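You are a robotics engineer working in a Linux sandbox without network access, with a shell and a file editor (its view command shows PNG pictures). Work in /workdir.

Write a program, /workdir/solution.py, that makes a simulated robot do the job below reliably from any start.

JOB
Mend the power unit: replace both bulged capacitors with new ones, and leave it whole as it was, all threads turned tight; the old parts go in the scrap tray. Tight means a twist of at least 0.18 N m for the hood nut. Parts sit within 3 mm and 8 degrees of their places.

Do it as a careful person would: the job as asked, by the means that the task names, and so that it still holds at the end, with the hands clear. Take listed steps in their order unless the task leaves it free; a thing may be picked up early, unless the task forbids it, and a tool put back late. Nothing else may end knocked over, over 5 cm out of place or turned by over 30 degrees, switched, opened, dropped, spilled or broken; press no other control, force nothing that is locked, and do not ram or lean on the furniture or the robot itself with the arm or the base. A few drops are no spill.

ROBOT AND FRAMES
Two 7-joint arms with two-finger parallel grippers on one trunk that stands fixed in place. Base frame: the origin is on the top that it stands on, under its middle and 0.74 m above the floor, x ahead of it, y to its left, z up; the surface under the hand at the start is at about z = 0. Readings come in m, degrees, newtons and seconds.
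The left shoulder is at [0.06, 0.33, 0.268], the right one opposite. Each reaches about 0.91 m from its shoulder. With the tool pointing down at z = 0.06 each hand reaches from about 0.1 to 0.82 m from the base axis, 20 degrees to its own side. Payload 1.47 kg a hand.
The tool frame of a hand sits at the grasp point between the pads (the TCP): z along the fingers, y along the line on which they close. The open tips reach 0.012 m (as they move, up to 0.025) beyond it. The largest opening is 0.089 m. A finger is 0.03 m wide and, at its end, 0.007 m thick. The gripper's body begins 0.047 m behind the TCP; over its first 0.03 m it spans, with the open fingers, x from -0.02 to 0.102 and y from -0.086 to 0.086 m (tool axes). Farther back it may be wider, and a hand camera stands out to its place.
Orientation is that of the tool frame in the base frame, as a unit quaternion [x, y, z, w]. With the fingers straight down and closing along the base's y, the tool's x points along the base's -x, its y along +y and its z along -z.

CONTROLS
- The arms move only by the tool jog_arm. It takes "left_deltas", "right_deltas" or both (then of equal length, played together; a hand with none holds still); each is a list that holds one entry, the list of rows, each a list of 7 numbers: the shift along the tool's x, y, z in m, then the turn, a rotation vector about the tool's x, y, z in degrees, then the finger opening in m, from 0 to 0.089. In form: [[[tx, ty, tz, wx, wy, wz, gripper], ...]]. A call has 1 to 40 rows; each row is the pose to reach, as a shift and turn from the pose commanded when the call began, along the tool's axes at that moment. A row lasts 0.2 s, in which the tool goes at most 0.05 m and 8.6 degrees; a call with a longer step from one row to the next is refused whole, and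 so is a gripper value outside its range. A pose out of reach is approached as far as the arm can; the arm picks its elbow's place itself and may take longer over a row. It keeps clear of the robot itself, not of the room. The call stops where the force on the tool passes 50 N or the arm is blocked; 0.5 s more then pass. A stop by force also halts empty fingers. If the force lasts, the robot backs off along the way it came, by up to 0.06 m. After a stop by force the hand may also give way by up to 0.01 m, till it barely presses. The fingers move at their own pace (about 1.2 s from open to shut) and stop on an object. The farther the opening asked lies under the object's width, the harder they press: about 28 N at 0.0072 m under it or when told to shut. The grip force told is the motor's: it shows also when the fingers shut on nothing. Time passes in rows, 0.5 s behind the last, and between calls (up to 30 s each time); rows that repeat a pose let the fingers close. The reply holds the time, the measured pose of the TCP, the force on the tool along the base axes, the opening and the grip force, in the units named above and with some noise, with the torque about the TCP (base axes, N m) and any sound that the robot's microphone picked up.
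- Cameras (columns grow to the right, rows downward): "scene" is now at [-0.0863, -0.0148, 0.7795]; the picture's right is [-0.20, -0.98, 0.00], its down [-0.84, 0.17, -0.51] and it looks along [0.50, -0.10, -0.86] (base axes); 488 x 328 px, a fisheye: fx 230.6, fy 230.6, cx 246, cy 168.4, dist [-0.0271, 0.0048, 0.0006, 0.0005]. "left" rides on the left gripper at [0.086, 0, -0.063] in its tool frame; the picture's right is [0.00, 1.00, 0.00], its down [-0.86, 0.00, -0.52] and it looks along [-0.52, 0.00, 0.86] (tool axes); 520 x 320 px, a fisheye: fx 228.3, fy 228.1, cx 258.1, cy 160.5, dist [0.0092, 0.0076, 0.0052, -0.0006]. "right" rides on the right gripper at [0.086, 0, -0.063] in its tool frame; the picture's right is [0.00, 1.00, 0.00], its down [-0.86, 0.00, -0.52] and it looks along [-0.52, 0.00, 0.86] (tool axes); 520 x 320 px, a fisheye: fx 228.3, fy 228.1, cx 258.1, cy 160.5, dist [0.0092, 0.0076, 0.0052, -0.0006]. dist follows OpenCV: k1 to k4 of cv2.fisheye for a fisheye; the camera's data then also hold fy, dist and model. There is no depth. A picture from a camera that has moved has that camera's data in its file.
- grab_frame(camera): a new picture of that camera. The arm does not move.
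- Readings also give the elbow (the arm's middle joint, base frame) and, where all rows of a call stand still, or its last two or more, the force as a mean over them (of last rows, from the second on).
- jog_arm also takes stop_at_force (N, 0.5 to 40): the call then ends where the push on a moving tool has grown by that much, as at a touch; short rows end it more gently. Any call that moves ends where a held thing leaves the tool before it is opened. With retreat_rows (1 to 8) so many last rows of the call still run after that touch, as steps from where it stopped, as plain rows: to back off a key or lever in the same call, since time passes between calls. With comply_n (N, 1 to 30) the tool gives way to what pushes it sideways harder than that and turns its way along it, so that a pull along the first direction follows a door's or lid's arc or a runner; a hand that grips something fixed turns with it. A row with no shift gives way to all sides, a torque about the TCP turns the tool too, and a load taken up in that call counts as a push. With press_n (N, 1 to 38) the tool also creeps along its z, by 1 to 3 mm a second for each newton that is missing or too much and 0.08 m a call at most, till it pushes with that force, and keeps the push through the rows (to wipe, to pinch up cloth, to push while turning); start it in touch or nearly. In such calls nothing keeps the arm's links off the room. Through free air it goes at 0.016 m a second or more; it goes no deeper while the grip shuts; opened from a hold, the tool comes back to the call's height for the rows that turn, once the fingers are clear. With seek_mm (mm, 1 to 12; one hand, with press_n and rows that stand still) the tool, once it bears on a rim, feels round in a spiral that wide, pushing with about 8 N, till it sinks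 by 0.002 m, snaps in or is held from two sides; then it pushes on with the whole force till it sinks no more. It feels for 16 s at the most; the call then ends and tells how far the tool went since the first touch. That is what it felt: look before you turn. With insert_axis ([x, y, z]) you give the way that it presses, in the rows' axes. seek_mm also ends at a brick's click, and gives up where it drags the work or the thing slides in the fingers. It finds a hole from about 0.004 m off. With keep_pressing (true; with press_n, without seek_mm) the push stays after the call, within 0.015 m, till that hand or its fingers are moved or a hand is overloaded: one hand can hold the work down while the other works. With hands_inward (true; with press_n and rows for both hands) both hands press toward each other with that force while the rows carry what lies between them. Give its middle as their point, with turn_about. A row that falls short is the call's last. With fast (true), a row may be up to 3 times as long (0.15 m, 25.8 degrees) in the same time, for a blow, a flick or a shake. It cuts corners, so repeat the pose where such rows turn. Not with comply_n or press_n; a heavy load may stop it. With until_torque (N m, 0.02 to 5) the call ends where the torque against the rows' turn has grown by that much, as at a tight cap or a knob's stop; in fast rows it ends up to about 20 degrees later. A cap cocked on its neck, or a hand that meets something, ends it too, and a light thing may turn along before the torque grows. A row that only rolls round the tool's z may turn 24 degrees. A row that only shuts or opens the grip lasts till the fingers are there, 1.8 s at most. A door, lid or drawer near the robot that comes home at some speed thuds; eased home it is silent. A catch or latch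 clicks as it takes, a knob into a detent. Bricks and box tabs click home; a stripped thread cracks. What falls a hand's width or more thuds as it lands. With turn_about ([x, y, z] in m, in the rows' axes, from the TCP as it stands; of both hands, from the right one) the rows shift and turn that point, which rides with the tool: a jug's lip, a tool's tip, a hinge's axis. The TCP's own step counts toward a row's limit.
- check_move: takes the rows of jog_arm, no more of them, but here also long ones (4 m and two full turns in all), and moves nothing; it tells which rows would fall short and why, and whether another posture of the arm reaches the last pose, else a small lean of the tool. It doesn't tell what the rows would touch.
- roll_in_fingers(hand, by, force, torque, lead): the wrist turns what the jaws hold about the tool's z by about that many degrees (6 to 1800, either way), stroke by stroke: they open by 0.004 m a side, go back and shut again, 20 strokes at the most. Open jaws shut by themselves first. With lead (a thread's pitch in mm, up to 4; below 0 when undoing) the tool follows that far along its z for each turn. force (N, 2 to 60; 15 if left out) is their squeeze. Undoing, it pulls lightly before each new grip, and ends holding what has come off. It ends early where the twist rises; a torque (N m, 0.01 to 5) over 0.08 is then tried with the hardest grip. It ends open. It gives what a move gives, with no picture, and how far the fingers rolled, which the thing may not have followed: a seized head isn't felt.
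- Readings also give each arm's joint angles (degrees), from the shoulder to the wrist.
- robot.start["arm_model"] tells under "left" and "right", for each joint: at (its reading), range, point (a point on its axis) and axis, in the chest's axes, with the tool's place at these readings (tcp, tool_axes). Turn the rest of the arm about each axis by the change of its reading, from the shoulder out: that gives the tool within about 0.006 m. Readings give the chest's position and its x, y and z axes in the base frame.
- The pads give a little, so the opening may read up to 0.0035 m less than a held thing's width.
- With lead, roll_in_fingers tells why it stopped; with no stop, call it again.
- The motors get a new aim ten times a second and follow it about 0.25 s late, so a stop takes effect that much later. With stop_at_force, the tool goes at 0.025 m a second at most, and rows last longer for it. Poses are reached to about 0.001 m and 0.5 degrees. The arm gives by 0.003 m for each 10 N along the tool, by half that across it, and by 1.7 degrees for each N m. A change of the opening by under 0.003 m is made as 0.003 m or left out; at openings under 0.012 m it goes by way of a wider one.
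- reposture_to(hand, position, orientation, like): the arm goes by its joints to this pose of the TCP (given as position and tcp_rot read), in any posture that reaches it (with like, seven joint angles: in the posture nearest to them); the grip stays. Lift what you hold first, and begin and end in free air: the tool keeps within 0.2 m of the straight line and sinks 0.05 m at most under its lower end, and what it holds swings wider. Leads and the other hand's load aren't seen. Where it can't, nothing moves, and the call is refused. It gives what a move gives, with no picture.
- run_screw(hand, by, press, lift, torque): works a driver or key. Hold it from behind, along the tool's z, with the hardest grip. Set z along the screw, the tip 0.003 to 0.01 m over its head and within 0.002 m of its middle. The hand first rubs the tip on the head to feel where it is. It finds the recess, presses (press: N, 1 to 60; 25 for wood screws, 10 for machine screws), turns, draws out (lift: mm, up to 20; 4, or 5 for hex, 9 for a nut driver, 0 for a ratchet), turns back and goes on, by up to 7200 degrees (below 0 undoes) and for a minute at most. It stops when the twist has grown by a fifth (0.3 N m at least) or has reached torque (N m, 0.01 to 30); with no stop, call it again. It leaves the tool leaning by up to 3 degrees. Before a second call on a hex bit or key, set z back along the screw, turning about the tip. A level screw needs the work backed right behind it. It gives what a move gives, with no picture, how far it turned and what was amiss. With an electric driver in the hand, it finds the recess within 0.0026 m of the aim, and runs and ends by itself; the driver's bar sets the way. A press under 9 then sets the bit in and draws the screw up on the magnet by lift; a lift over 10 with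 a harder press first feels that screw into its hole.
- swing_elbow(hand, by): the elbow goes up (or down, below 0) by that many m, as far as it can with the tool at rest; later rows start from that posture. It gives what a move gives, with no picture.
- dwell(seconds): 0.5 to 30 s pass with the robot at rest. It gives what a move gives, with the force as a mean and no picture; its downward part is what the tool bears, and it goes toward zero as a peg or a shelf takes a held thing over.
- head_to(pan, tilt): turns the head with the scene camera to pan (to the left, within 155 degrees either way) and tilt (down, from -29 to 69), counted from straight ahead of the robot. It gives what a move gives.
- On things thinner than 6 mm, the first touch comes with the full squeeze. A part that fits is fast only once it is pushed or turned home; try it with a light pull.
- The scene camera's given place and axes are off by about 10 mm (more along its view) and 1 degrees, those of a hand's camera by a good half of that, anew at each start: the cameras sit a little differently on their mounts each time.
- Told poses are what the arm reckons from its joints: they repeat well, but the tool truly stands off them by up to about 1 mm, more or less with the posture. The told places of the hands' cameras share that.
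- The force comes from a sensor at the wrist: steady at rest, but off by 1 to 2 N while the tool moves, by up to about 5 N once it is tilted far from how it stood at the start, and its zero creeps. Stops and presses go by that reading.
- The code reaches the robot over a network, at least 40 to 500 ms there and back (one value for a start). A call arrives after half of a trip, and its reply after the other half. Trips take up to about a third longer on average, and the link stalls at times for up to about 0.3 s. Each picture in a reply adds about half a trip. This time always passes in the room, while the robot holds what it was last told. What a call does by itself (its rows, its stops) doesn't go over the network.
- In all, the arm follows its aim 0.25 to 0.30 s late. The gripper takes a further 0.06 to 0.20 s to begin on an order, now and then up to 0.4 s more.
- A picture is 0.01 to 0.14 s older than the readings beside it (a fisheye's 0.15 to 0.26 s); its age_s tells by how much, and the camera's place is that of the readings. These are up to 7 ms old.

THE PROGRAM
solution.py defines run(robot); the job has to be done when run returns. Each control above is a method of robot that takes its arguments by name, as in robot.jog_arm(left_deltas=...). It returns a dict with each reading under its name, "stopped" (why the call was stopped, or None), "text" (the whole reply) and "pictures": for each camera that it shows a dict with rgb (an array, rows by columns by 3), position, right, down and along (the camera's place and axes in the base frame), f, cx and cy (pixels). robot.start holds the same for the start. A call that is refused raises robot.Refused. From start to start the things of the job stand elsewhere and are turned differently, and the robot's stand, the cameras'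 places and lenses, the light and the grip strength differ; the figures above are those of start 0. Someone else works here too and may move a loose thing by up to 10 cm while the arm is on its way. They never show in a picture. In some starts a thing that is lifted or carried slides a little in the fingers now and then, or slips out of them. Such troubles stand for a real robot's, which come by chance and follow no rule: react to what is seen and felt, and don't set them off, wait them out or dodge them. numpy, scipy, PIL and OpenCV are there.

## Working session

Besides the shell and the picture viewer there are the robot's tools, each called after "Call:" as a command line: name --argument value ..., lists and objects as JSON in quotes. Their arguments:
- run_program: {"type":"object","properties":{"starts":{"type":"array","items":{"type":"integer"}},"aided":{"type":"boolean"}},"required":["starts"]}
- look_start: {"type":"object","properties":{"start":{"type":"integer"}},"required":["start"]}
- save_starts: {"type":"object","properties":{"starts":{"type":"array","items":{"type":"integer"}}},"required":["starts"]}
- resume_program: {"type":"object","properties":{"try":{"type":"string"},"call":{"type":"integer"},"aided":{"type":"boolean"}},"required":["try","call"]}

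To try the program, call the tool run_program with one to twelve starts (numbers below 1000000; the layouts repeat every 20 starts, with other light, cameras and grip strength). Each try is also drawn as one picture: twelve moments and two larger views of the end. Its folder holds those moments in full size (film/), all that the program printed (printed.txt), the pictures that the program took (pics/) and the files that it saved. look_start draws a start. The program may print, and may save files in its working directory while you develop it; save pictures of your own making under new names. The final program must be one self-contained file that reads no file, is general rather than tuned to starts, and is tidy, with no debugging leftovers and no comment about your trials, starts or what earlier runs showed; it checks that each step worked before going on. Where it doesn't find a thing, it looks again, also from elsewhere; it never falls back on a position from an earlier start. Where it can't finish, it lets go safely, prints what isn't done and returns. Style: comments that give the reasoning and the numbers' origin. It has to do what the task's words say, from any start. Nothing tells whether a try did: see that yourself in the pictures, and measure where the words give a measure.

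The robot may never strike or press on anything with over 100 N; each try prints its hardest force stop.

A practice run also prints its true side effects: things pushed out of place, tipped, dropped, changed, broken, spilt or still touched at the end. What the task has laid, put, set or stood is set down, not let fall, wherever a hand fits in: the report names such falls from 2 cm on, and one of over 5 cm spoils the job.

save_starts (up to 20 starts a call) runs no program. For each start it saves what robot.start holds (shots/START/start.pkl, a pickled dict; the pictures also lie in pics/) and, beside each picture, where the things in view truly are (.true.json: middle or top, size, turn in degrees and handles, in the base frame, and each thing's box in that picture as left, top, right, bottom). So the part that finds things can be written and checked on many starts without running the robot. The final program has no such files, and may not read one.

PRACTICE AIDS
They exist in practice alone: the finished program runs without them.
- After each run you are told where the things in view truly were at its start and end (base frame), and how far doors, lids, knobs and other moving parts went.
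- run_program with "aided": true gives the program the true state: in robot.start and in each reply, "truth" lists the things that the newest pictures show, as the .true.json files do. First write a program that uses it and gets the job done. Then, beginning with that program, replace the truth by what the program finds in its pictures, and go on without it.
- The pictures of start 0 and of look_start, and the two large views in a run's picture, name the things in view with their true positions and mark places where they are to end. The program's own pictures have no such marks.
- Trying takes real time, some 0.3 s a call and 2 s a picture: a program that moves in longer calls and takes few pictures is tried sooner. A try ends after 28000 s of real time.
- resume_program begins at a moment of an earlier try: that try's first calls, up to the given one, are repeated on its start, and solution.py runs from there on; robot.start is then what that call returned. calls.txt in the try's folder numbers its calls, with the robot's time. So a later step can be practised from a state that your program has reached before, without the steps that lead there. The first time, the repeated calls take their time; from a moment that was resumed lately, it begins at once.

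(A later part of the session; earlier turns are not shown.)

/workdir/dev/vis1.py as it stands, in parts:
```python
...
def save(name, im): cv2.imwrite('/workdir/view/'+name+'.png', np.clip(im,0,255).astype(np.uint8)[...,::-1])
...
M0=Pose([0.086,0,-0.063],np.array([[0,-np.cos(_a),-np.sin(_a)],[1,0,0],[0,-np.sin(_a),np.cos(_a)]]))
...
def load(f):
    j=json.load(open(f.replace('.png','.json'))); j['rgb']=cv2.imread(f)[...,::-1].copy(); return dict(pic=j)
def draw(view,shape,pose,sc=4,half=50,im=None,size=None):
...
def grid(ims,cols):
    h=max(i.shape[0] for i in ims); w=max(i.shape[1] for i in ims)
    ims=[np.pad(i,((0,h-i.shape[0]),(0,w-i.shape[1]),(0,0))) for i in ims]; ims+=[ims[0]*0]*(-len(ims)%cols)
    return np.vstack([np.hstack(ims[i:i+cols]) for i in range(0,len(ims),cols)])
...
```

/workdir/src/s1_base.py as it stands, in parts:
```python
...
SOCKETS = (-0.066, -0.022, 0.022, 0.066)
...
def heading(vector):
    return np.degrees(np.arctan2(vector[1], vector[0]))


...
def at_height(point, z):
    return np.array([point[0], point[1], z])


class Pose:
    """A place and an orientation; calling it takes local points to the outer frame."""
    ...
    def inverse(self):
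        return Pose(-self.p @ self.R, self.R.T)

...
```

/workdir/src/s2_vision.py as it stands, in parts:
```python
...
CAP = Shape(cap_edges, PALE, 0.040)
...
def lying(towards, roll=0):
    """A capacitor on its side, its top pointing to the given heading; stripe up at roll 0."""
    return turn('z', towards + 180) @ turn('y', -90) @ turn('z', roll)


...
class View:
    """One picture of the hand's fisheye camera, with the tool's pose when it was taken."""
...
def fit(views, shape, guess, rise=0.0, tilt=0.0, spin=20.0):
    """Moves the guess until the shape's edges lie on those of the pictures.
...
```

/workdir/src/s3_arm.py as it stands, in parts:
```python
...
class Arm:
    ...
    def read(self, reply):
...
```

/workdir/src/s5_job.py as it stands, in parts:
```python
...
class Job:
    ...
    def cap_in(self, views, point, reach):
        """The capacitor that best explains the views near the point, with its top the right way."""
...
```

Call:
run_program --starts '[42,43,55]' --aided true

```text
start 42: the program ran to its end; ended at 133 s after 62 calls; force stops 0; side effects: pu cap2 is still touched; picture: runs/012_start42/film.png
truly, at the start (base frame, m): vented hood middle [0.399, 0.1, 0.062], turned -90.0 degrees; capacitor middle [0.244, -0.046, 0.02], turned 2.0 degrees; capacitor middle [0.373, -0.139, 0.02], turned -28.0 degrees; hood nut middle [0.399, 0.198, 0.083], turned -90.0 degrees; hood nut middle [0.399, 0.002, 0.083], turned -90.0 degrees; scrap top [0.325, -0.244, 0.012], turned -7.0 degrees; scrap tray middle [0.325, -0.244, 0.02], turned -7.0 degrees; power unit middle [0.399, 0.1, 0.05], turned -90.0 degrees; power job board middle [0.474, 0.1, 0.012], turned -90.0 degrees; power unit leaflet middle [0.635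, 0.1, 0.141], turned -90.0 degrees
truly, at the end (base frame, m): vented hood middle [0.399, 0.1, 0.062], turned -90.0 degrees; capacitor middle [0.244, -0.046, 0.02], turned 2.0 degrees; capacitor middle [0.319, -0.162, 0.07], turned 92.0 degrees; hood nut middle [0.399, 0.002, 0.083], turned -90.0 degrees; scrap top [0.325, -0.244, 0.012], turned -7.0 degrees; scrap tray middle [0.325, -0.244, 0.02], turned -7.0 degrees; power unit middle [0.399, 0.1, 0.05], turned -90.0 degrees; power job board middle [0.474, 0.1, 0.012], turned -90.0 degrees; pocket torch middle [0.085, -0.585, 0.048], turned -86.0 degrees; screen cloth middle [0.293, -0.686, 0.02], its own corners [[0.177, -0.641, 0.001], [0.224, -0.76, 0.001], [0.358, -0.703, 0.001], [0.304, -0.585, 0.001]], 20% lying open; valve carton middle [0.015, -0.585, 0.038], turned -86.0 degrees; power unit leaflet middle [0.635, 0.1, 0.141], turned -90.0 degrees; caddy leaflet middle [0.529, -0.55, 0.133], turned -90.0 degrees
END ok 132.8 []

start 43: the program ran to its end; ended at 70 s after 25 calls; force stops 0; side effects: none; picture: runs/012_start43/film.png
truly, at the start (base frame, m): vented hood middle [0.399, 0.1, 0.062], turned -90.0 degrees; capacitor middle [0.25, -0.004, 0.02], turned -162.0 degrees; capacitor middle [0.356, -0.242, 0.02], turned 90.0 degrees; hood nut middle [0.399, 0.198, 0.083], turned -90.0 degrees; hood nut middle [0.399, 0.002, 0.083], turned -90.0 degrees; scrap top [0.434, -0.135, 0.012], turned -90.0 degrees; scrap tray middle [0.434, -0.135, 0.02], turned -90.0 degrees; power unit middle [0.399, 0.1, 0.05], turned -90.0 degrees; power unit leaflet middle [0.635, 0.1, 0.141], turned -90.0 degrees; power job board middle [0.474, 0.1, 0.012], turned -90.0 degrees
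truly, at the end (base frame, m): vented hood middle [0.399, 0.1, 0.062], turned -90.0 degrees; capacitor middle [0.25, -0.004, 0.02], turned -162.0 degrees; capacitor middle [0.356, -0.242, 0.02], turned 90.0 degrees; hood nut middle [0.399, 0.198, 0.083], turned -90.0 degrees; hood nut middle [0.399, 0.002, 0.083], turned -90.0 degrees; scrap top [0.434, -0.135, 0.012], turned -90.0 degrees; scrap tray middle [0.434, -0.135, 0.02], turned -90.0 degrees; pocket torch middle [0.085, -0.585, 0.048], turned -86.0 degrees; power unit middle [0.399, 0.1, 0.05], turned -90.0 degrees; caddy leaflet middle [0.529, -0.55, 0.133], turned -90.0 degrees; screen cloth middle [0.293, -0.686, 0.02], its own corners [[0.177, -0.641, 0.001], [0.224, -0.76, 0.001], [0.358, -0.703, 0.001], [0.304, -0.585, 0.001]], 20% lying open; power job board middle [0.474, 0.1, 0.012], turned -90.0 degrees; valve carton middle [0.015, -0.585, 0.038], turned -86.0 degrees; power unit leaflet middle [0.635, 0.1, 0.141], turned -90.0 degrees
END Trouble the hand fell short of its goal 69.4 ['<run_path>.Trouble: the hand fell short of its goal']

start 55: the program ran to its end; ended at 112 s after 47 calls; force stops 0; side effects: pu board is still touched; picture: runs/012_start55/film.png
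truly, at the start (base frame, m): vented hood middle [0.399, 0.1, 0.062], turned -90.0 degrees; capacitor middle [0.282, -0.115, 0.02], turned 5.0 degrees; capacitor middle [0.357, -0.21, 0.02], turned -52.0 degrees; hood nut middle [0.399, 0.198, 0.083], turned -90.0 degrees; hood nut middle [0.399, 0.002, 0.083], turned -90.0 degrees; scrap top [0.434, -0.135, 0.012], turned -90.0 degrees; scrap tray middle [0.434, -0.135, 0.02], turned -90.0 degrees; power unit middle [0.399, 0.1, 0.05], turned -90.0 degrees; power unit leaflet middle [0.635, 0.1, 0.141], turned -90.0 degrees; power job board middle [0.474, 0.1, 0.012], turned -90.0 degrees
truly, at the end (base frame, m): vented hood middle [0.399, 0.1, 0.062], turned -90.0 degrees; capacitor middle [0.272, -0.114, 0.02], turned -174.0 degrees; capacitor middle [0.357, -0.21, 0.02], turned -52.0 degrees; hood nut middle [0.399, 0.198, 0.083], turned -90.0 degrees; hood nut middle [0.399, 0.002, 0.083], turned -90.0 degrees; scrap top [0.434, -0.135, 0.012], turned -90.0 degrees; scrap tray middle [0.434, -0.135, 0.02], turned -90.0 degrees; power unit middle [0.399, 0.1, 0.05], turned -90.0 degrees; power job board middle [0.474, 0.1, 0.012], turned -90.0 degrees; pocket torch middle [0.085, -0.585, 0.048], turned -86.0 degrees; screen cloth middle [0.293, -0.686, 0.02], its own corners [[0.177, -0.641, 0.001], [0.224, -0.76, 0.001], [0.358, -0.703, 0.001], [0.304, -0.585, 0.001]], 20% lying open; valve carton middle [0.015, -0.585, 0.038], turned -86.0 degrees; power unit leaflet middle [0.635, 0.1, 0.141], turned -90.0 degrees; caddy leaflet middle [0.529, -0.55, 0.133], turned -90.0 degrees
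END Trouble the fingers met something on the way down 111.9 ['<run_path>.Trouble: the fingers met something on the way down']
```

```bash
cd /workdir; cat > dev/lg.sh <<'E'
#!/bin/bash
# compact log view: lg.sh run [from [to]]
sed -e 's/left joints allow a turn about the tool.s z of: \[[^]]*\]//; s/right joints allow.*//' -e 's/  */ /g' -e 's/, / /g' /workdir/runs/$1/log.txt | grep -v '^ *\[[0-9]*\] t=[0-9.]* pic' | awk -v a="${2:-0}" -v b="${3:-99999}" '{ if (match($0,/^ *\[[0-9]+\]/)) { n=substr($0,RSTART,RLENGTH); gsub(/[^0-9]/,"",n); n+=0 } if (n>=a+0 && n<=b+0) print }' | cut -c1-${W:-260}
E
chmod +x dev/lg.sh; dev/lg.sh 012_start42; echo; dev/lg.sh 012_start43 12
```

```text
== 0 clear the right arm away 0
 [1] t=3.9 r15 p=[ 200.2 -600.2 360.4] yaw=-90.2 lean=-0.1 F=[0.0 0.0 -0.1] Tz=0.01 w=0.0888 q=[ 19 -60 -42 122 -37 107 -108] 
== 1 find the unit 3.9
 [2] t=15.6 l12 p=[443.3 103.4 171.8] yaw=-269.6 lean=-0.0 F=[0.2 0.0 0.5] Tz=0.01 w=0.0888 q=[ 50 -1 -19 127 0 53 -59] 
 [4] t=17.5 l3 p=[363.2 102.5 172.2] yaw=-269.7 lean=0.0 F=[0.1 0.0 0.3] Tz=0.0 w=0.0888 q=[ 51 -14 -14 141 -4 53 -50] 
 [6] t=21.1 l12 p=[374.2 52.6 171.8] yaw=-179.3 lean=-0.2 F=[0.1 0.1 0.3] Tz=0.0 w=0.0888 q=[ 44 -5 -3 133 0 53 42] 
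 [8] t=23.0 l4 p=[372.8 153. 172.2] yaw=-179.4 lean=-0.2 F=[0.0 0.1 0.3] Tz=0.01 w=0.0888 q=[ 42 -18 -12 144 -4 53 34] 
 [10] t=26.2 l10 p=[403.5 102.8 171.5] yaw=-104.5 lean=-0.2 F=[0.0 -0.2 0.3] Tz=0.0 w=0.0888 q=[ 35 -7 -2 134 0 52 109] 
 [12] t=34.1 l21 p=[ 398.3 -109.6 134.7] yaw=90.0 lean=0.2 F=[0.0 0.2 0.2] Tz=0.0 w=0.0888 q=[ 41 22 12 105 -5 54 -34] 
 [14] t=37.7 l4 p=[ 398.1 -217.5 169.6] yaw=-269.8 lean=0.2 F=[-0.1 0.3 0.2] Tz=0.0 w=0.0888 q=[ 49 38 13 74 -8 69 -27] 
 [16] t=42.3 l3 p=[ 324.5 -193.5 134.8] yaw=-269.8 lean=0.2 F=[0.1 0.1 0.3] Tz=-0.01 w=0.0888 q=[ 50 28 15 96 -8 57 -22] 
 [18] t=45.2 l4 p=[318.4 -76. 135.3] yaw=-269.8 lean=0.2 F=[0.0 0.0 0.5] Tz=0.01 w=0.0888 q=[ 42 9 16 123 -3 49 -30] 
* guesses ((0.75 92 [ 372. -139. 17.]) (0.84 91 [243. -49. 20.]))
 [20] t=53.0 l13 p=[ 324.4 -139.2 125.2] yaw=-179.8 lean=-0.1 F=[-0.2 0.2 0.4] Tz=0.01 w=0.0888 q=[ 54 20 7 109 -3 51 63] 
 [22] t=57.0 l14 p=[372.3 -90.9 125.1] yaw=90.0 lean=0.0 F=[-0.2 0.1 0.5] Tz=0.01 w=0.0888 q=[ 40 18 15 113 -6 50 -32] 
* pins (0.11 1.08)
* cap 0.69 [ 370.5 -140.11 20.1 ] [-0.48 -0.87 -0.08] -44.66 (0 0)
 [24] check every row is in reach
 [25] t=64.9 l9 p=[ 367.6 -149.9 85.8] yaw=61.5 lean=-24.6 F=[-0.7 -0.1 -0.5] Tz=-0.04 w=0.034 q=[ 54 40 14 84 -29 75 -40] 
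* pregrasp 0.70 [ 0.25 -0.12 -0. ]
 [27] t=66.5 l2 p=[ 367. -149.8 66.5] yaw=61.5 lean=-24.6 F=[-0.9 -0.3 -0.6] Tz=-0.04 w=0.034 q=[ 54 42 14 84 -30 73 -39] 
 [28] t=67.7 l2 p=[ 367.8 -150.7 66.7] yaw=61.5 lean=-24.6 F=[-0.9 0.0 -0.5] Tz=-0.05 w=0.034 q=[ 55 42 14 84 -30 73 -39] 
 [29] t=69.7 l6 {'stop_at_force': 7} p=[ 368.1 -151.3 36.5] yaw=61.5 lean=-24.6 F=[-0.8 0.0 0.1] Tz=-0.03 w=0.034 q=[ 55 45 13 84 -31 70 -37] 
 [30] t=71.5 l1 p=[ 367.9 -151.3 37. ] yaw=61.5 lean=-24.4 F=[-0.4 -0.3 0.4] Tz=-0.02 w=0.0248 q=[ 55 45 13 84 -31 70 -37] 
 [31] t=72.9 l3 p=[ 368.5 -151.1 86.5] yaw=61.4 lean=-24.6 F=[-0.7 0.0 -0.6] Tz=-0.04 w=0.0248 q=[ 54 41 14 83 -29 75 -40] 
* lifted 0.92 [-0.55 0.56 16.6 ] [ 0.93 0.01 -0.37] was [-3.1 0. 19.97] [ 0.94 0. -0.34]
 [33] t=75.3 l6 p=[ 367.9 -150.6 135. ] yaw=61.3 lean=-0.3 F=[-0.3 0.0 0.2] Tz=0.0 w=0.0248 q=[ 38 26 22 100 -12 56 -54] 
 [34] check every row is in reach
 [35] t=80.0 l18 p=[ 314.1 -142.8 69. ] yaw=-254.9 lean=70.0 F=[-0.1 1.2 1.7] Tz=-0.04 w=0.0244 q=[ -7 78 60 145 -10 -58 -70] 
 [36] t=82.9 l9 {'stop_at_force': 3.5} p=[ 314.9 -143.3 53.2] yaw=-254.8 lean=70.0 F=[-0.3 1.2 3.1] Tz=-0.01 w=0.0244 q=[ -7 80 58 143 -12 -58 -70] STOP stopped in row 9 (left hand): the force on the tool changed by as much as was asked; the c 
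* stood 105 -0.001755 [-0.3 1.2 3.1]
 [37] t=84.4 l1 p=[ 314.9 -143.3 53.2] yaw=-255.0 lean=70.0 F=[-0.4 1.2 2.2] Tz=0.0 w=0.0356 q=[ -7 80 58 143 -12 -58 -70] 
 [38] t=85.8 l3 p=[ 314. -142.7 123.5] yaw=-255.0 lean=70.0 F=[-0.6 1.4 2.1] Tz=0.03 w=0.0356 q=[-10 69 68 149 -2 -56 -68] 
 [39] t=88.7 l10 p=[ 314.3 -142.5 135.6] yaw=-255.1 lean=0.0 F=[0.0 0.1 0.4] Tz=0.0 w=0.0356 q=[ 55 18 7 110 -3 52 -11] 
 [40] t=90.1 l3 p=[ 325.2 -194.2 134.9] yaw=90.0 lean=-0.2 F=[0.0 0.3 0.3] Tz=0.0 w=0.0356 q=[ 55 28 10 95 -6 57 -23] 
 [42] t=93.8 l4 p=[319.2 -76.6 135.2] yaw=-269.8 lean=-0.1 F=[-0.1 0.4 0.1] Tz=0.0 w=0.0356 q=[ 48 9 10 122 -2 49 -31] 
* guesses ((0.95 121 [ 319. -161. 47.]) (0.85 94 [243. -49. 20.]))
 [44] t=102.0 l13 p=[ 264.3 -160.9 124.7] yaw=-180.1 lean=0.0 F=[-0.1 0.4 0.3] Tz=0.0 w=0.0356 q=[ 62 18 5 111 -2 50 69] 
 [46] t=106.0 l14 p=[ 319.6 -106.3 124.8] yaw=-269.8 lean=0.0 F=[-0.1 0.3 0.3] Tz=0.01 w=0.0356 q=[ 48 14 12 117 -4 49 -28] 
* cap 0.89 [ 319.28 -161.32 45.21] [-0.01 -0.01 1. ] -26.27 (0 0)
 [48] t=113.7 l11 p=[ 320.2 -161.3 106.9] yaw=-206.3 lean=-0.2 F=[0.0 0.4 0.2] Tz=0.01 w=0.0356 q=[ 58 24 5 106 -2 50 37] 
 [50] t=117.3 l11 p=[ 319.6 -161.7 106.3] yaw=-27.4 lean=-0.1 F=[0.0 0.3 0.5] Tz=0.01 w=0.0356 q=[ 34 28 32 106 -18 52 -133] 
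 [52] t=121.9 l16 p=[ 319.7 -161.2 106.4] yaw=-98.3 lean=0.0 F=[-0.1 0.5 0.3] Tz=0.0 w=0.0356 q=[ 71 24 -10 106 5 50 140] 
 [54] t=123.8 l2 p=[ 319.9 -161.6 95.7] yaw=-98.4 lean=-0.2 F=[0.0 0.4 0.1] Tz=0.0 w=0.0356 q=[ 71 25 -10 106 6 49 140] 
 [55] t=125.0 l2 p=[ 318.9 -162. 95.9] yaw=-98.4 lean=0.0 F=[0.0 0.4 0.2] Tz=0.0 w=0.0356 q=[ 71 25 -10 106 6 49 140] 
 [56] t=126.3 l2 p=[ 319.5 -160.7 96. ] yaw=-98.4 lean=-0.2 F=[0.1 0.1 0.4] Tz=0.0 w=0.0356 q=[ 71 25 -10 107 6 49 140] 
 [57] t=127.5 l2 p=[ 319. -162. 95.8] yaw=-98.4 lean=0.0 F=[-0.3 0.4 0.3] Tz=0.0 w=0.0356 q=[ 71 25 -10 106 6 49 140] 
 [58] t=129.5 l6 {'stop_at_force': 7} p=[ 318.8 -161.5 66.4] yaw=-98.4 lean=0.0 F=[0.0 0.2 0.4] Tz=0.0 w=0.0356 q=[ 73 28 -11 107 8 45 139] 
 [59] t=131.1 l1 p=[ 318.9 -161.6 66.6] yaw=-98.4 lean=0.0 F=[-0.1 0.2 0.4] Tz=0.0 w=0.0244 q=[ 73 28 -11 107 8 45 139] 
* held 0.69 0.89 [ 0.16 0.74 22.6 ] -169.18 was [ 0.25 0. 22.6 ] -170.64 loose [-1.82 0.95 24.97] [-1.39 -0.6 ]
 [61] t=132.8 l2 p=[ 319.1 -161.4 96.8] yaw=-98.3 lean=-0.2 F=[0.0 0.4 -0.1] Tz=0.0 w=0.0244 q=[ 73 25 -12 106 7 49 139] 
* held 0.73 0.89 [ 0.13 0.75 22.6 ] -169.25 was [ 0.25 0. 22.6 ] -170.64 loose [-1.75 0.95 24.72] [-1.01 -0.58]
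END ok 132.8

 [12] t=36.1 l21 p=[ 400. -112.2 134.5] yaw=89.8 lean=-0.2 F=[-0.1 0.2 0.0] Tz=0.01 w=0.0889 q=[ 60 22 -8 104 4 54 -40] 
 [14] t=39.8 l2 p=[434.4 -86.1 135.1] yaw=-270.0 lean=-0.2 F=[-0.2 -0.2 0.0] Tz=0.0 w=0.0889 q=[ 58 23 -12 103 6 55 -46] 
 [16] t=43.1 l4 p=[319.1 -78.8 134.8] yaw=-269.8 lean=0.0 F=[0.0 0.1 -0.1] Tz=0.0 w=0.0889 q=[ 66 9 -8 122 2 49 -33] 
* guesses ()
 [18] t=49.5 l4 p=[ 319.8 -186.5 170.2] yaw=-269.8 lean=0.0 F=[-0.3 0.1 0.3] Tz=0.0 w=0.0889 q=[ 70 24 -8 96 3 61 -29] 
* guesses ((0.92 120 [ 361. -242. 17.]))
 [20] t=56.0 l13 p=[ 313.1 -241.8 124.4] yaw=-179.8 lean=0.1 F=[-0.1 -0.2 0.1] Tz=0.0 w=0.0889 q=[ 81 38 -20 84 14 61 58] 
 [22] t=60.4 l14 p=[ 361.3 -193. 124.8] yaw=-269.9 lean=0.1 F=[-0.1 -0.2 0.1] Tz=0.0 w=0.0889 q=[ 65 31 -6 92 4 57 -32] 
* pins (0.98 0.09093)
* cap 0.79 [ 358.46 -241.7 20.01] [ 0.99 0.02 -0.12] 53.56 (0 0)
 [24] check every row is in reach
 [25] t=69.4 l16 p=[ 374.9 -231.1 134.7] yaw=-193.8 lean=-22.2 F=[0.0 0.1 0.2] Tz=0.02 w=0.0367 q=[ 56 72 -6 18 20 107 42] left hand out of reach approached as far as the arm can: row 12 (row 12: the arm is stretched; short by 0.006 m and 8.0 degrees) 
Traceback (most recent call last):
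 File "solution.py" line 1496 in dev_run
 body(restore(spy STATE) if STATE else Job(spy))
 ~~~~^^^^^^^^^^^^^^^^^^^^^^^^^^^^^^^^^^^^^^^^^^^^
 File "solution.py" line 1511 in body
 held = job.get_spare()
 File "solution.py" line 1367 in get_spare
 self.stand_in_holder(self.take_lying(cap stance opening) blocks)
 ~~~~~~~~~~~~~~~^^^^^^^^^^^^^^^^^^^^^^
 File "solution.py" line 1276 in take_lying
 self.travel(raised(stance 0.05) opening)
 ~~~~~~~~~~~^^^^^^^^^^^^^^^^^^^^^^^^^^^^^^^
 File "solution.py" line 741 in travel
 self.arm.go(*route opening=opening exact=exact)
 ~~~~~~~~~~~^^^^^^^^^^^^^^^^^^^^^^^^^^^^^^^^^^^^^^
 File "solution.py" line 572 in go
 raise Trouble('the hand fell short of its goal')
<run_path>.Trouble: the hand fell short of its goal
END Trouble the hand fell short of its goal 69.4
```

```bash
cd /workdir; dev/lg.sh 012_start55 14 | grep -v '^ *File\|~~\|^ *[a-z]'; python3 - <<'E'
import pickle
v=pickle.load(open('/workdir/runs/012_start42/views.pkl','rb'))
print([x['n'] for x in v]); print([ (t['name'],t.get('centre'),{k:t[k] for k in t if k not in('name','centre','box')}) for t in v[9]['truth'] if 'cap' in t['name']])
E
ls runs/012_start42/pics | head -30
```

```text
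 [14] t=36.0 l2 p=[434. -86.1 135.5] yaw=89.7 lean=0.2 F=[0.0 -0.1 0.0] Tz=0.0 w=0.0889 q=[ 26 24 25 103 -12 55 -34] 
 [16] t=39.0 l4 p=[318.7 -77.4 135.2] yaw=89.7 lean=0.1 F=[0.0 -0.1 0.0] Tz=0.0 w=0.0889 q=[ 28 10 30 122 -7 49 -28] 
* guesses ((0.64 64 [ 284. -121. 25.]))
 [18] t=48.0 l13 p=[ 233.4 -121.1 124.6] yaw=-180.3 lean=-0.0 F=[-0.2 0.1 0.2] Tz=0.01 w=0.0889 q=[ 44 11 26 122 -7 48 74] 
 [20] t=52.1 l14 p=[283.3 -70.8 124.8] yaw=89.7 lean=0.2 F=[-0.3 0.0 0.4] Tz=0.01 w=0.0889 q=[ 31 7 30 128 -5 46 -26] 
* pins (0.04488 0.36)
* cap 0.76 [ 281.68 -120.04 21.85] [ 0.09 -0.99 0.11] 24.07 (0 0)
* drag [-13.62 6.27 0. ]
 [22] t=61.0 l6 p=[ 281.6 -119.7 69.6] yaw=-264.7 lean=0.1 F=[0.1 -0.2 -0.3] Tz=0.01 w=0.0119 q=[ 37 21 28 120 -15 41 -11] 
 [23] t=62.2 l2 p=[ 281.8 -119.7 69.8] yaw=-264.7 lean=0.1 F=[0.0 0.4 0.3] Tz=0.01 w=0.0119 q=[ 37 21 28 120 -15 41 -11] 
 [24] t=63.4 l2 p=[ 281.4 -120.6 69.5] yaw=-264.7 lean=0.1 F=[0.0 0.2 0.1] Tz=0.01 w=0.0119 q=[ 37 22 28 120 -15 41 -10] 
 [25] t=64.7 l2 p=[ 281.4 -120. 70. ] yaw=-264.7 lean=0.1 F=[0.1 -0.1 0.3] Tz=0.0 w=0.0119 q=[ 37 21 28 120 -15 41 -11] 
 [26] t=67.3 l8 {'stop_at_force': 3} p=[ 281.7 -120.3 55.8] yaw=-264.8 lean=0.1 F=[0.0 -0.1 0.9] Tz=0.01 w=0.0119 q=[ 38 23 27 121 -16 40 -10] STOP stopped in row 8 (left hand): the force on the tool changed by as much as was asked; the c 
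 [27] t=69.2 l5 {'press_n': 5} p=[ 269.2 -116.2 57.3] yaw=-264.8 lean=0.6 F=[1.1 -2.8 5.5] Tz=-0.02 w=0.0119 q=[ 38 21 28 123 -16 38 -9] 
 [28] t=70.5 l2 p=[ 268.1 -113.2 93. ] yaw=-264.7 lean=0.1 F=[0.0 0.3 0.0] Tz=0.0 w=0.0119 q=[ 36 17 30 123 -12 43 -12] 
 [29] t=71.7 l2 p=[ 269.3 -117.3 97.6] yaw=-264.8 lean=0.1 F=[0.1 0.2 0.3] Tz=0.0 w=0.0119 q=[ 36 17 30 122 -12 44 -12] 
 [30] t=73.8 l6 p=[434.1 -85.9 135.2] yaw=89.8 lean=-0.0 F=[0.0 0.1 0.3] Tz=0.01 w=0.0119 q=[ 26 24 25 103 -12 55 -34] 
 [32] t=78.9 l4 p=[318.2 -77.8 135.1] yaw=89.8 lean=-0.0 F=[0.1 0.2 0.0] Tz=0.01 w=0.0119 q=[ 28 10 30 122 -7 49 -27] 
 [34] t=84.7 l3 p=[268. -66.5 135.3] yaw=89.8 lean=-0.0 F=[0.2 0.1 0.2] Tz=0.01 w=0.0119 q=[ 30 4 33 130 -3 47 -26] 
* guesses ((0.72 53 [ 276. -116. 19.]))
 [36] t=91.2 l13 p=[ 226.5 -116.7 124.9] yaw=-180.1 lean=-0.1 F=[0.0 0.1 0.1] Tz=0.01 w=0.0119 q=[ 41 10 30 124 -7 48 75] 
 [38] t=95.2 l14 p=[275.1 -67.7 124.9] yaw=89.8 lean=0.2 F=[-0.1 0.1 0.1] Tz=0.01 w=0.0119 q=[ 29 6 33 130 -4 46 -26] 
* pins (0.08151 0.46)
* cap 0.63 [ 271.26 -117.3 22.63] [ 0.09 -0.99 -0.13] -162.12 (0 0)
 [40] check every row is in reach
 [41] t=104.1 l8 p=[ 269.4 -132.6 88.4] yaw=-265.2 lean=-27.6 F=[-0.2 0.3 0.0] Tz=0.0 w=0.0339 q=[ 48 41 28 85 -23 86 -3] 
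* pregrasp 0.76 [ 0.64 -1.99 -0. ]
 [43] t=105.8 l2 p=[ 269.9 -132.4 68.7] yaw=-265.2 lean=-27.6 F=[0.0 0.2 0.1] Tz=0.01 w=0.0339 q=[ 49 43 28 86 -24 84 -3] 
 [44] t=107.1 l2 p=[ 269.9 -132.3 67.5] yaw=-265.2 lean=-27.6 F=[0.0 0.1 0.1] Tz=0.01 w=0.0339 q=[ 49 43 28 86 -24 84 -2] 
 [45] t=108.3 l2 p=[ 269.8 -132.4 68.4] yaw=-265.2 lean=-27.5 F=[0.1 0.2 -0.1] Tz=0.02 w=0.0339 q=[ 48 43 28 86 -24 84 -2] 
 [46] t=109.5 l2 p=[ 270.2 -131.2 68.7] yaw=-265.2 lean=-27.6 F=[0.0 0.2 0.1] Tz=0.01 w=0.0339 q=[ 48 43 28 86 -24 84 -3] 
 [47] t=111.9 l6 {'stop_at_force': 7} p=[ 270.4 -131. 40.2] yaw=-265.0 lean=-27.6 F=[-0.5 0.8 0.8] Tz=0.03 w=0.0336 q=[ 49 45 27 87 -25 81 -2] STOP stopped in row 6 (left hand): the force on the tool changed by as much as was asked; the c 
Traceback (most recent call last):
<run_path>.Trouble: the fingers met something on the way down
END Trouble the fingers met something on the way down 111.9
[3, 5, 7, 9, 11, 13, 15, 17, 19, 21, 23, 26, 32, 41, 43, 45, 47, 49, 51, 53, 60, 62]
[('capacitor', [0.244, -0.046, 0.02], {'size': [0.025, 0.025, 0.047], 'yaw': 2.0, 'tilt': 90, 'foot_top_z': [0.006, 0.035]}), ('capacitor', [0.373, -0.139, 0.02], {'size': [0.025, 0.025, 0.047], 'yaw': -28.0, 'tilt': 90, 'foot_top_z': [0.006, 0.035]})]
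000_left.json
000_left.png
000_right.json
000_right.png
000_scene.json
000_scene.png
004_left.json
004_left.png
006_left.json
006_left.png
009_left.json
009_left.png
011_left.json
011_left.png
014_left.json
014_left.png
017_left.json
017_left.png
019_left.json
019_left.png
022_left.json
022_left.png
024_left.json
024_left.png
027_left.json
027_left.png
029_left.json
029_left.png
033_left.json
033_left.png
```

View /workdir/runs/012_start55/film.png

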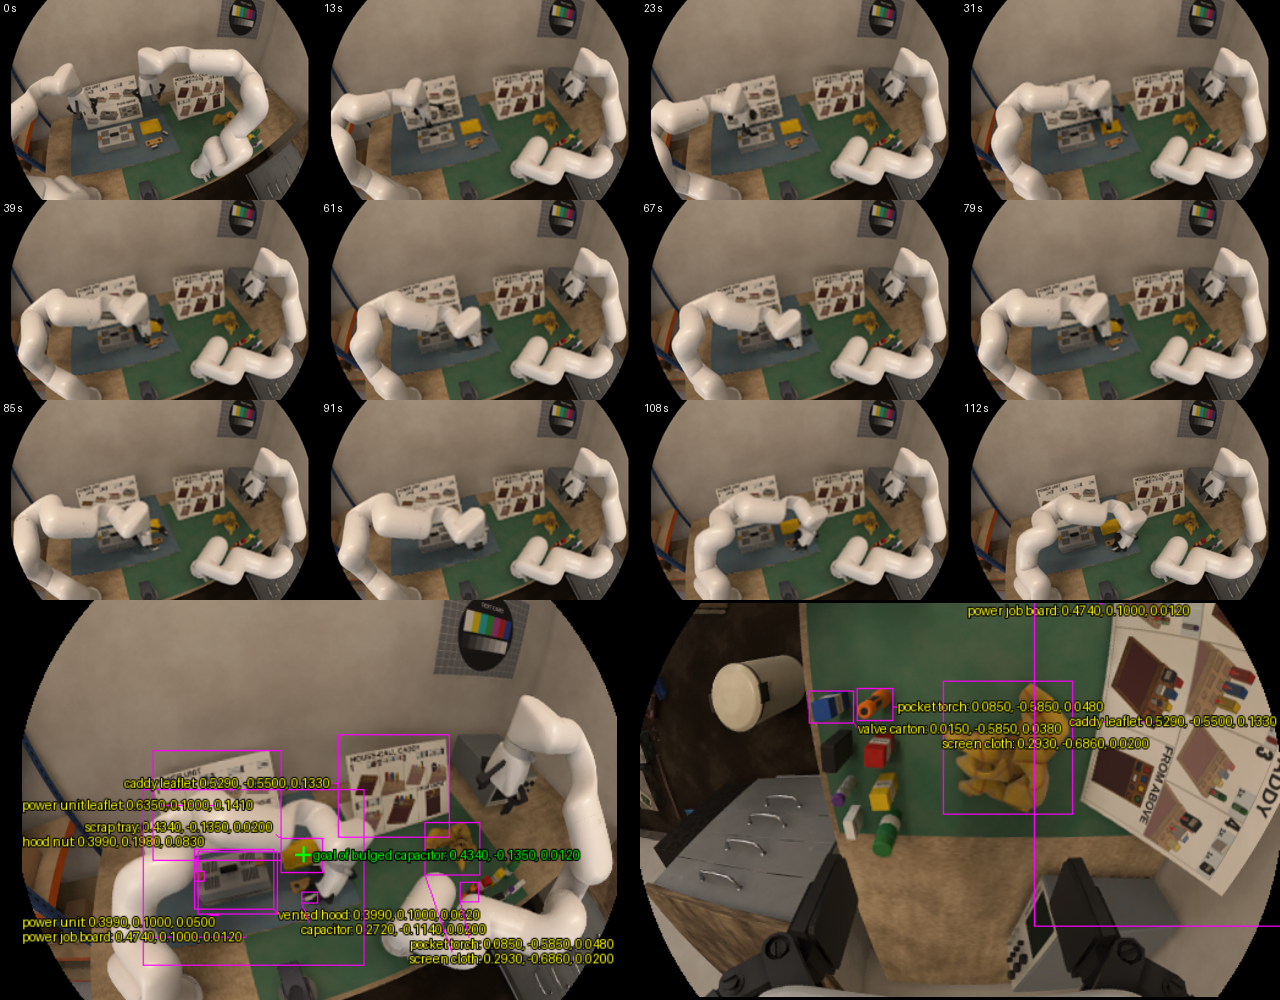

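```bash
cd /workdir; cat >> dev/vis1.py <<'E'
for _f in ('s3_arm','s4_hand','s5_job'): exec(open(f'/workdir/src/{_f}.py').read())
np.set_printoptions(suppress=True, linewidth=200, precision=2)
def runviews(run):
    vs=pickle.load(open(f'/workdir/runs/{run}/views.pkl','rb'))
    fs=sorted(glob.glob(f'/workdir/runs/{run}/pics/*_left.png'),key=lambda f:int(f.split('/')[-1].split('_')[0]))
    fs=[f for f in fs if not f.endswith('/000_left.png')]
    pics=[load(f)['pic'] for f in fs]
    out={}; k=0
    for v in vs:
        t=Pose(*v['tool']); e=t(M0.p)
        while k<len(pics) and np.linalg.norm(np.array(pics[k]['position'])-e)>0.0008: k+=1
        if k>=len(pics): break
        w=View(pics[k],t,Pose(*v['mount'])); w.truth=v['truth']; w.unit=v['unit'] and Pose(*v['unit']); w.file=fs[k]; w.w=v['w']; out[v['n']]=w; k+=1
    return out
def fakejob(v,hood_on=True):
    j=Job.__new__(Job); j.unit=v.unit; j.hood_on=hood_on; j.mount=v.tool.inverse()@v.eye; j.tray=j.holder=None; j.filled=set(SOCKETS); j.note=lambda *a:print('   *',*a); return j
E
cat > dev/t1.py <<'E'
exec(open('/workdir/dev/vis1.py').read())
ims=[]
for run,a,b,p in (('012_start42',21,23,[.372,-.139,.02]),('012_start43',21,23,[.36,-.242,.02]),('012_start55',19,21,[.282,-.12,.02]),('012_start55',37,39,[.272,-.117,.02])):
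    V=runviews(run); vs=[V[a],V[b]]; j=fakejob(vs[0])
    m=j.cap_in(vs,np.array(p),0.02); print(m.quality,m.evidence,m.pose.p*1000,m.pose.R[:,2])
    f=fit(vs,CAP,Pose(at_height(m.pose.p,0.0205),lying(heading(m.pose.R[:,2]),np.degrees(np.arctan2(-m.pose.R[2,1],m.pose.R[2,0])))))
    print('  flat',f.quality,f.evidence,f.pose.p*1000,f.pose.R[:,2], [(t['centre'],t['yaw']) for t in vs[0].truth if t['name']=='capacitor'])
    for v in vs: ims+=[draw(v,CAP,m.pose,half=42,size=250),draw(v,CAP,f.pose,half=42,size=250)]
save('a',grid(ims,4))
E
python3 dev/t1.py
```

```text
Traceback (most recent call last):
  File "/workdir/dev/t1.py", line 4, in <module>
    V=runviews(run); vs=[V[a],V[b]]; j=fakejob(vs[0])
                         ~^^^
KeyError: 21
```

View /workdir/view/a.png

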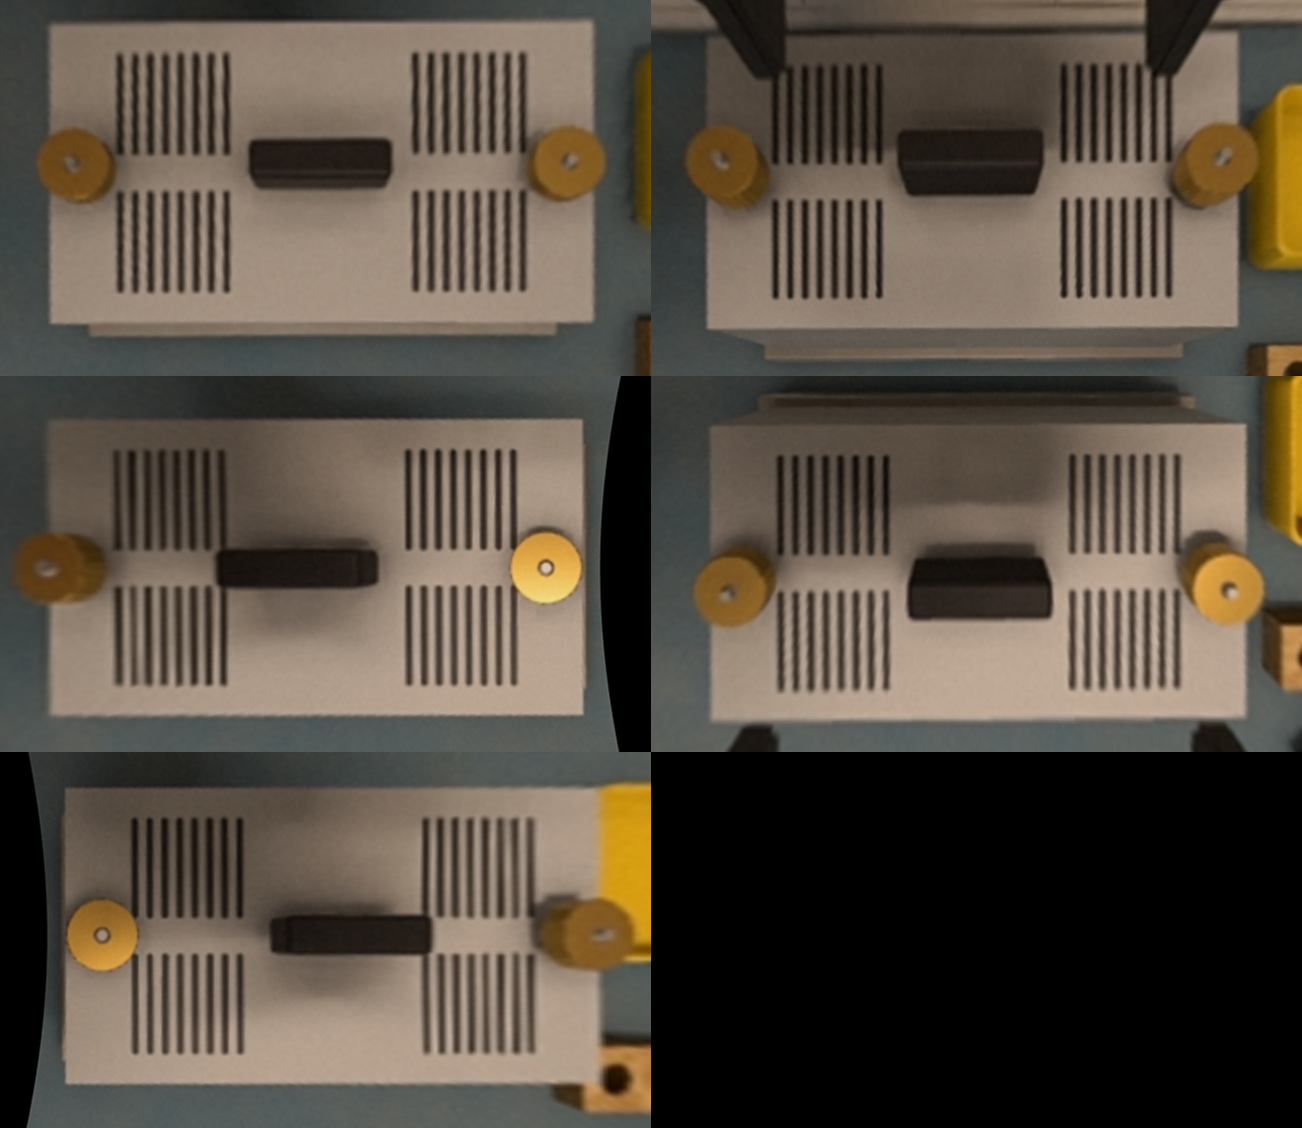

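```bash
cd /workdir; python3 - <<'E'
import pickle,glob,json,numpy as np
v=pickle.load(open('/workdir/runs/012_start42/views.pkl','rb'))
fs=sorted(glob.glob('/workdir/runs/012_start42/pics/*_left.json'))
print(len(v),len(fs))
for a,f in list(zip(v,fs[1:]))[:4]:
    j=json.load(open(f)); print(a['n'],f[-13:],(np.array(j['position'])-a['tool'][0])@a['tool'][1], a['mount'][0])
print(v[-1]['mount'])
E
sed -i 's/-e)>0.0008/-e)>0.004/' dev/vis1.py; rm view/a.png; python3 dev/t1.py
```

```text
22 23
3 004_left.json [ 0.087   0.0006 -0.0638] [ 0.087   0.0006 -0.0638]
5 006_left.json [ 0.087   0.0006 -0.0638] [ 0.087   0.0006 -0.0638]
7 009_left.json [ 0.087   0.0006 -0.0638] [ 0.087   0.0006 -0.0638]
9 011_left.json [ 0.087   0.0006 -0.0638] [ 0.087   0.0006 -0.0638]
(array([ 0.08993803,  0.00020536, -0.06375326]), array([[-0.00594534, -0.85797713, -0.51365349],
       [ 0.99997694, -0.00341461, -0.00587077],
       [ 0.00328306, -0.51367654,  0.85797764]]))
   * pins [np.float32(0.113517016), np.float32(1.0706263)]
0.6885913886934985 167.44997238194713 [ 370.48 -140.11   20.09] [-0.48 -0.87 -0.08]
  flat 0.6201799726779237 128.1031910853654 [ 370.15 -140.92   20.5 ] [-0.48 -0.88  0.  ] [([0.244, -0.046, 0.02], 2.0), ([0.373, -0.139, 0.02], -28.0)]
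   * pins [np.float32(0.80820245), np.float32(0.038982943)]
0.782408491311917 225.8044819820661 [ 361.29 -241.67   20.08] [ 0.99 -0.01  0.15]
  flat 0.7471645724869262 199.65523438130873 [ 359.55 -241.77   20.5 ] [ 1.   -0.01 -0.  ] [([0.25, -0.004, 0.02], -162.0), ([0.356, -0.242, 0.02], 90.0)]
   * pins [np.float32(0.045138653), np.float32(0.35870558)]
0.7638533575288925 209.89352270314654 [ 281.68 -120.05   21.8 ] [ 0.09 -0.99  0.11]
  flat 0.7537865158478959 195.5639574455027 [ 281.59 -118.73   20.5 ] [ 0.09 -1.    0.  ] [([0.282, -0.115, 0.02], 5.0), ([0.357, -0.21, 0.02], -52.0)]
   * pins [np.float32(0.08154761), np.float32(0.46327552)]
0.6333159324712604 118.32983655328644 [ 271.28 -117.39   22.63] [ 0.09 -0.99 -0.12]
  flat 0.5634050216852153 81.64766378519576 [ 271.28 -118.52   20.5 ] [ 0.09 -1.   -0.  ] [([0.272, -0.114, 0.02], -174.0), ([0.357, -0.21, 0.02], -52.0)]
```

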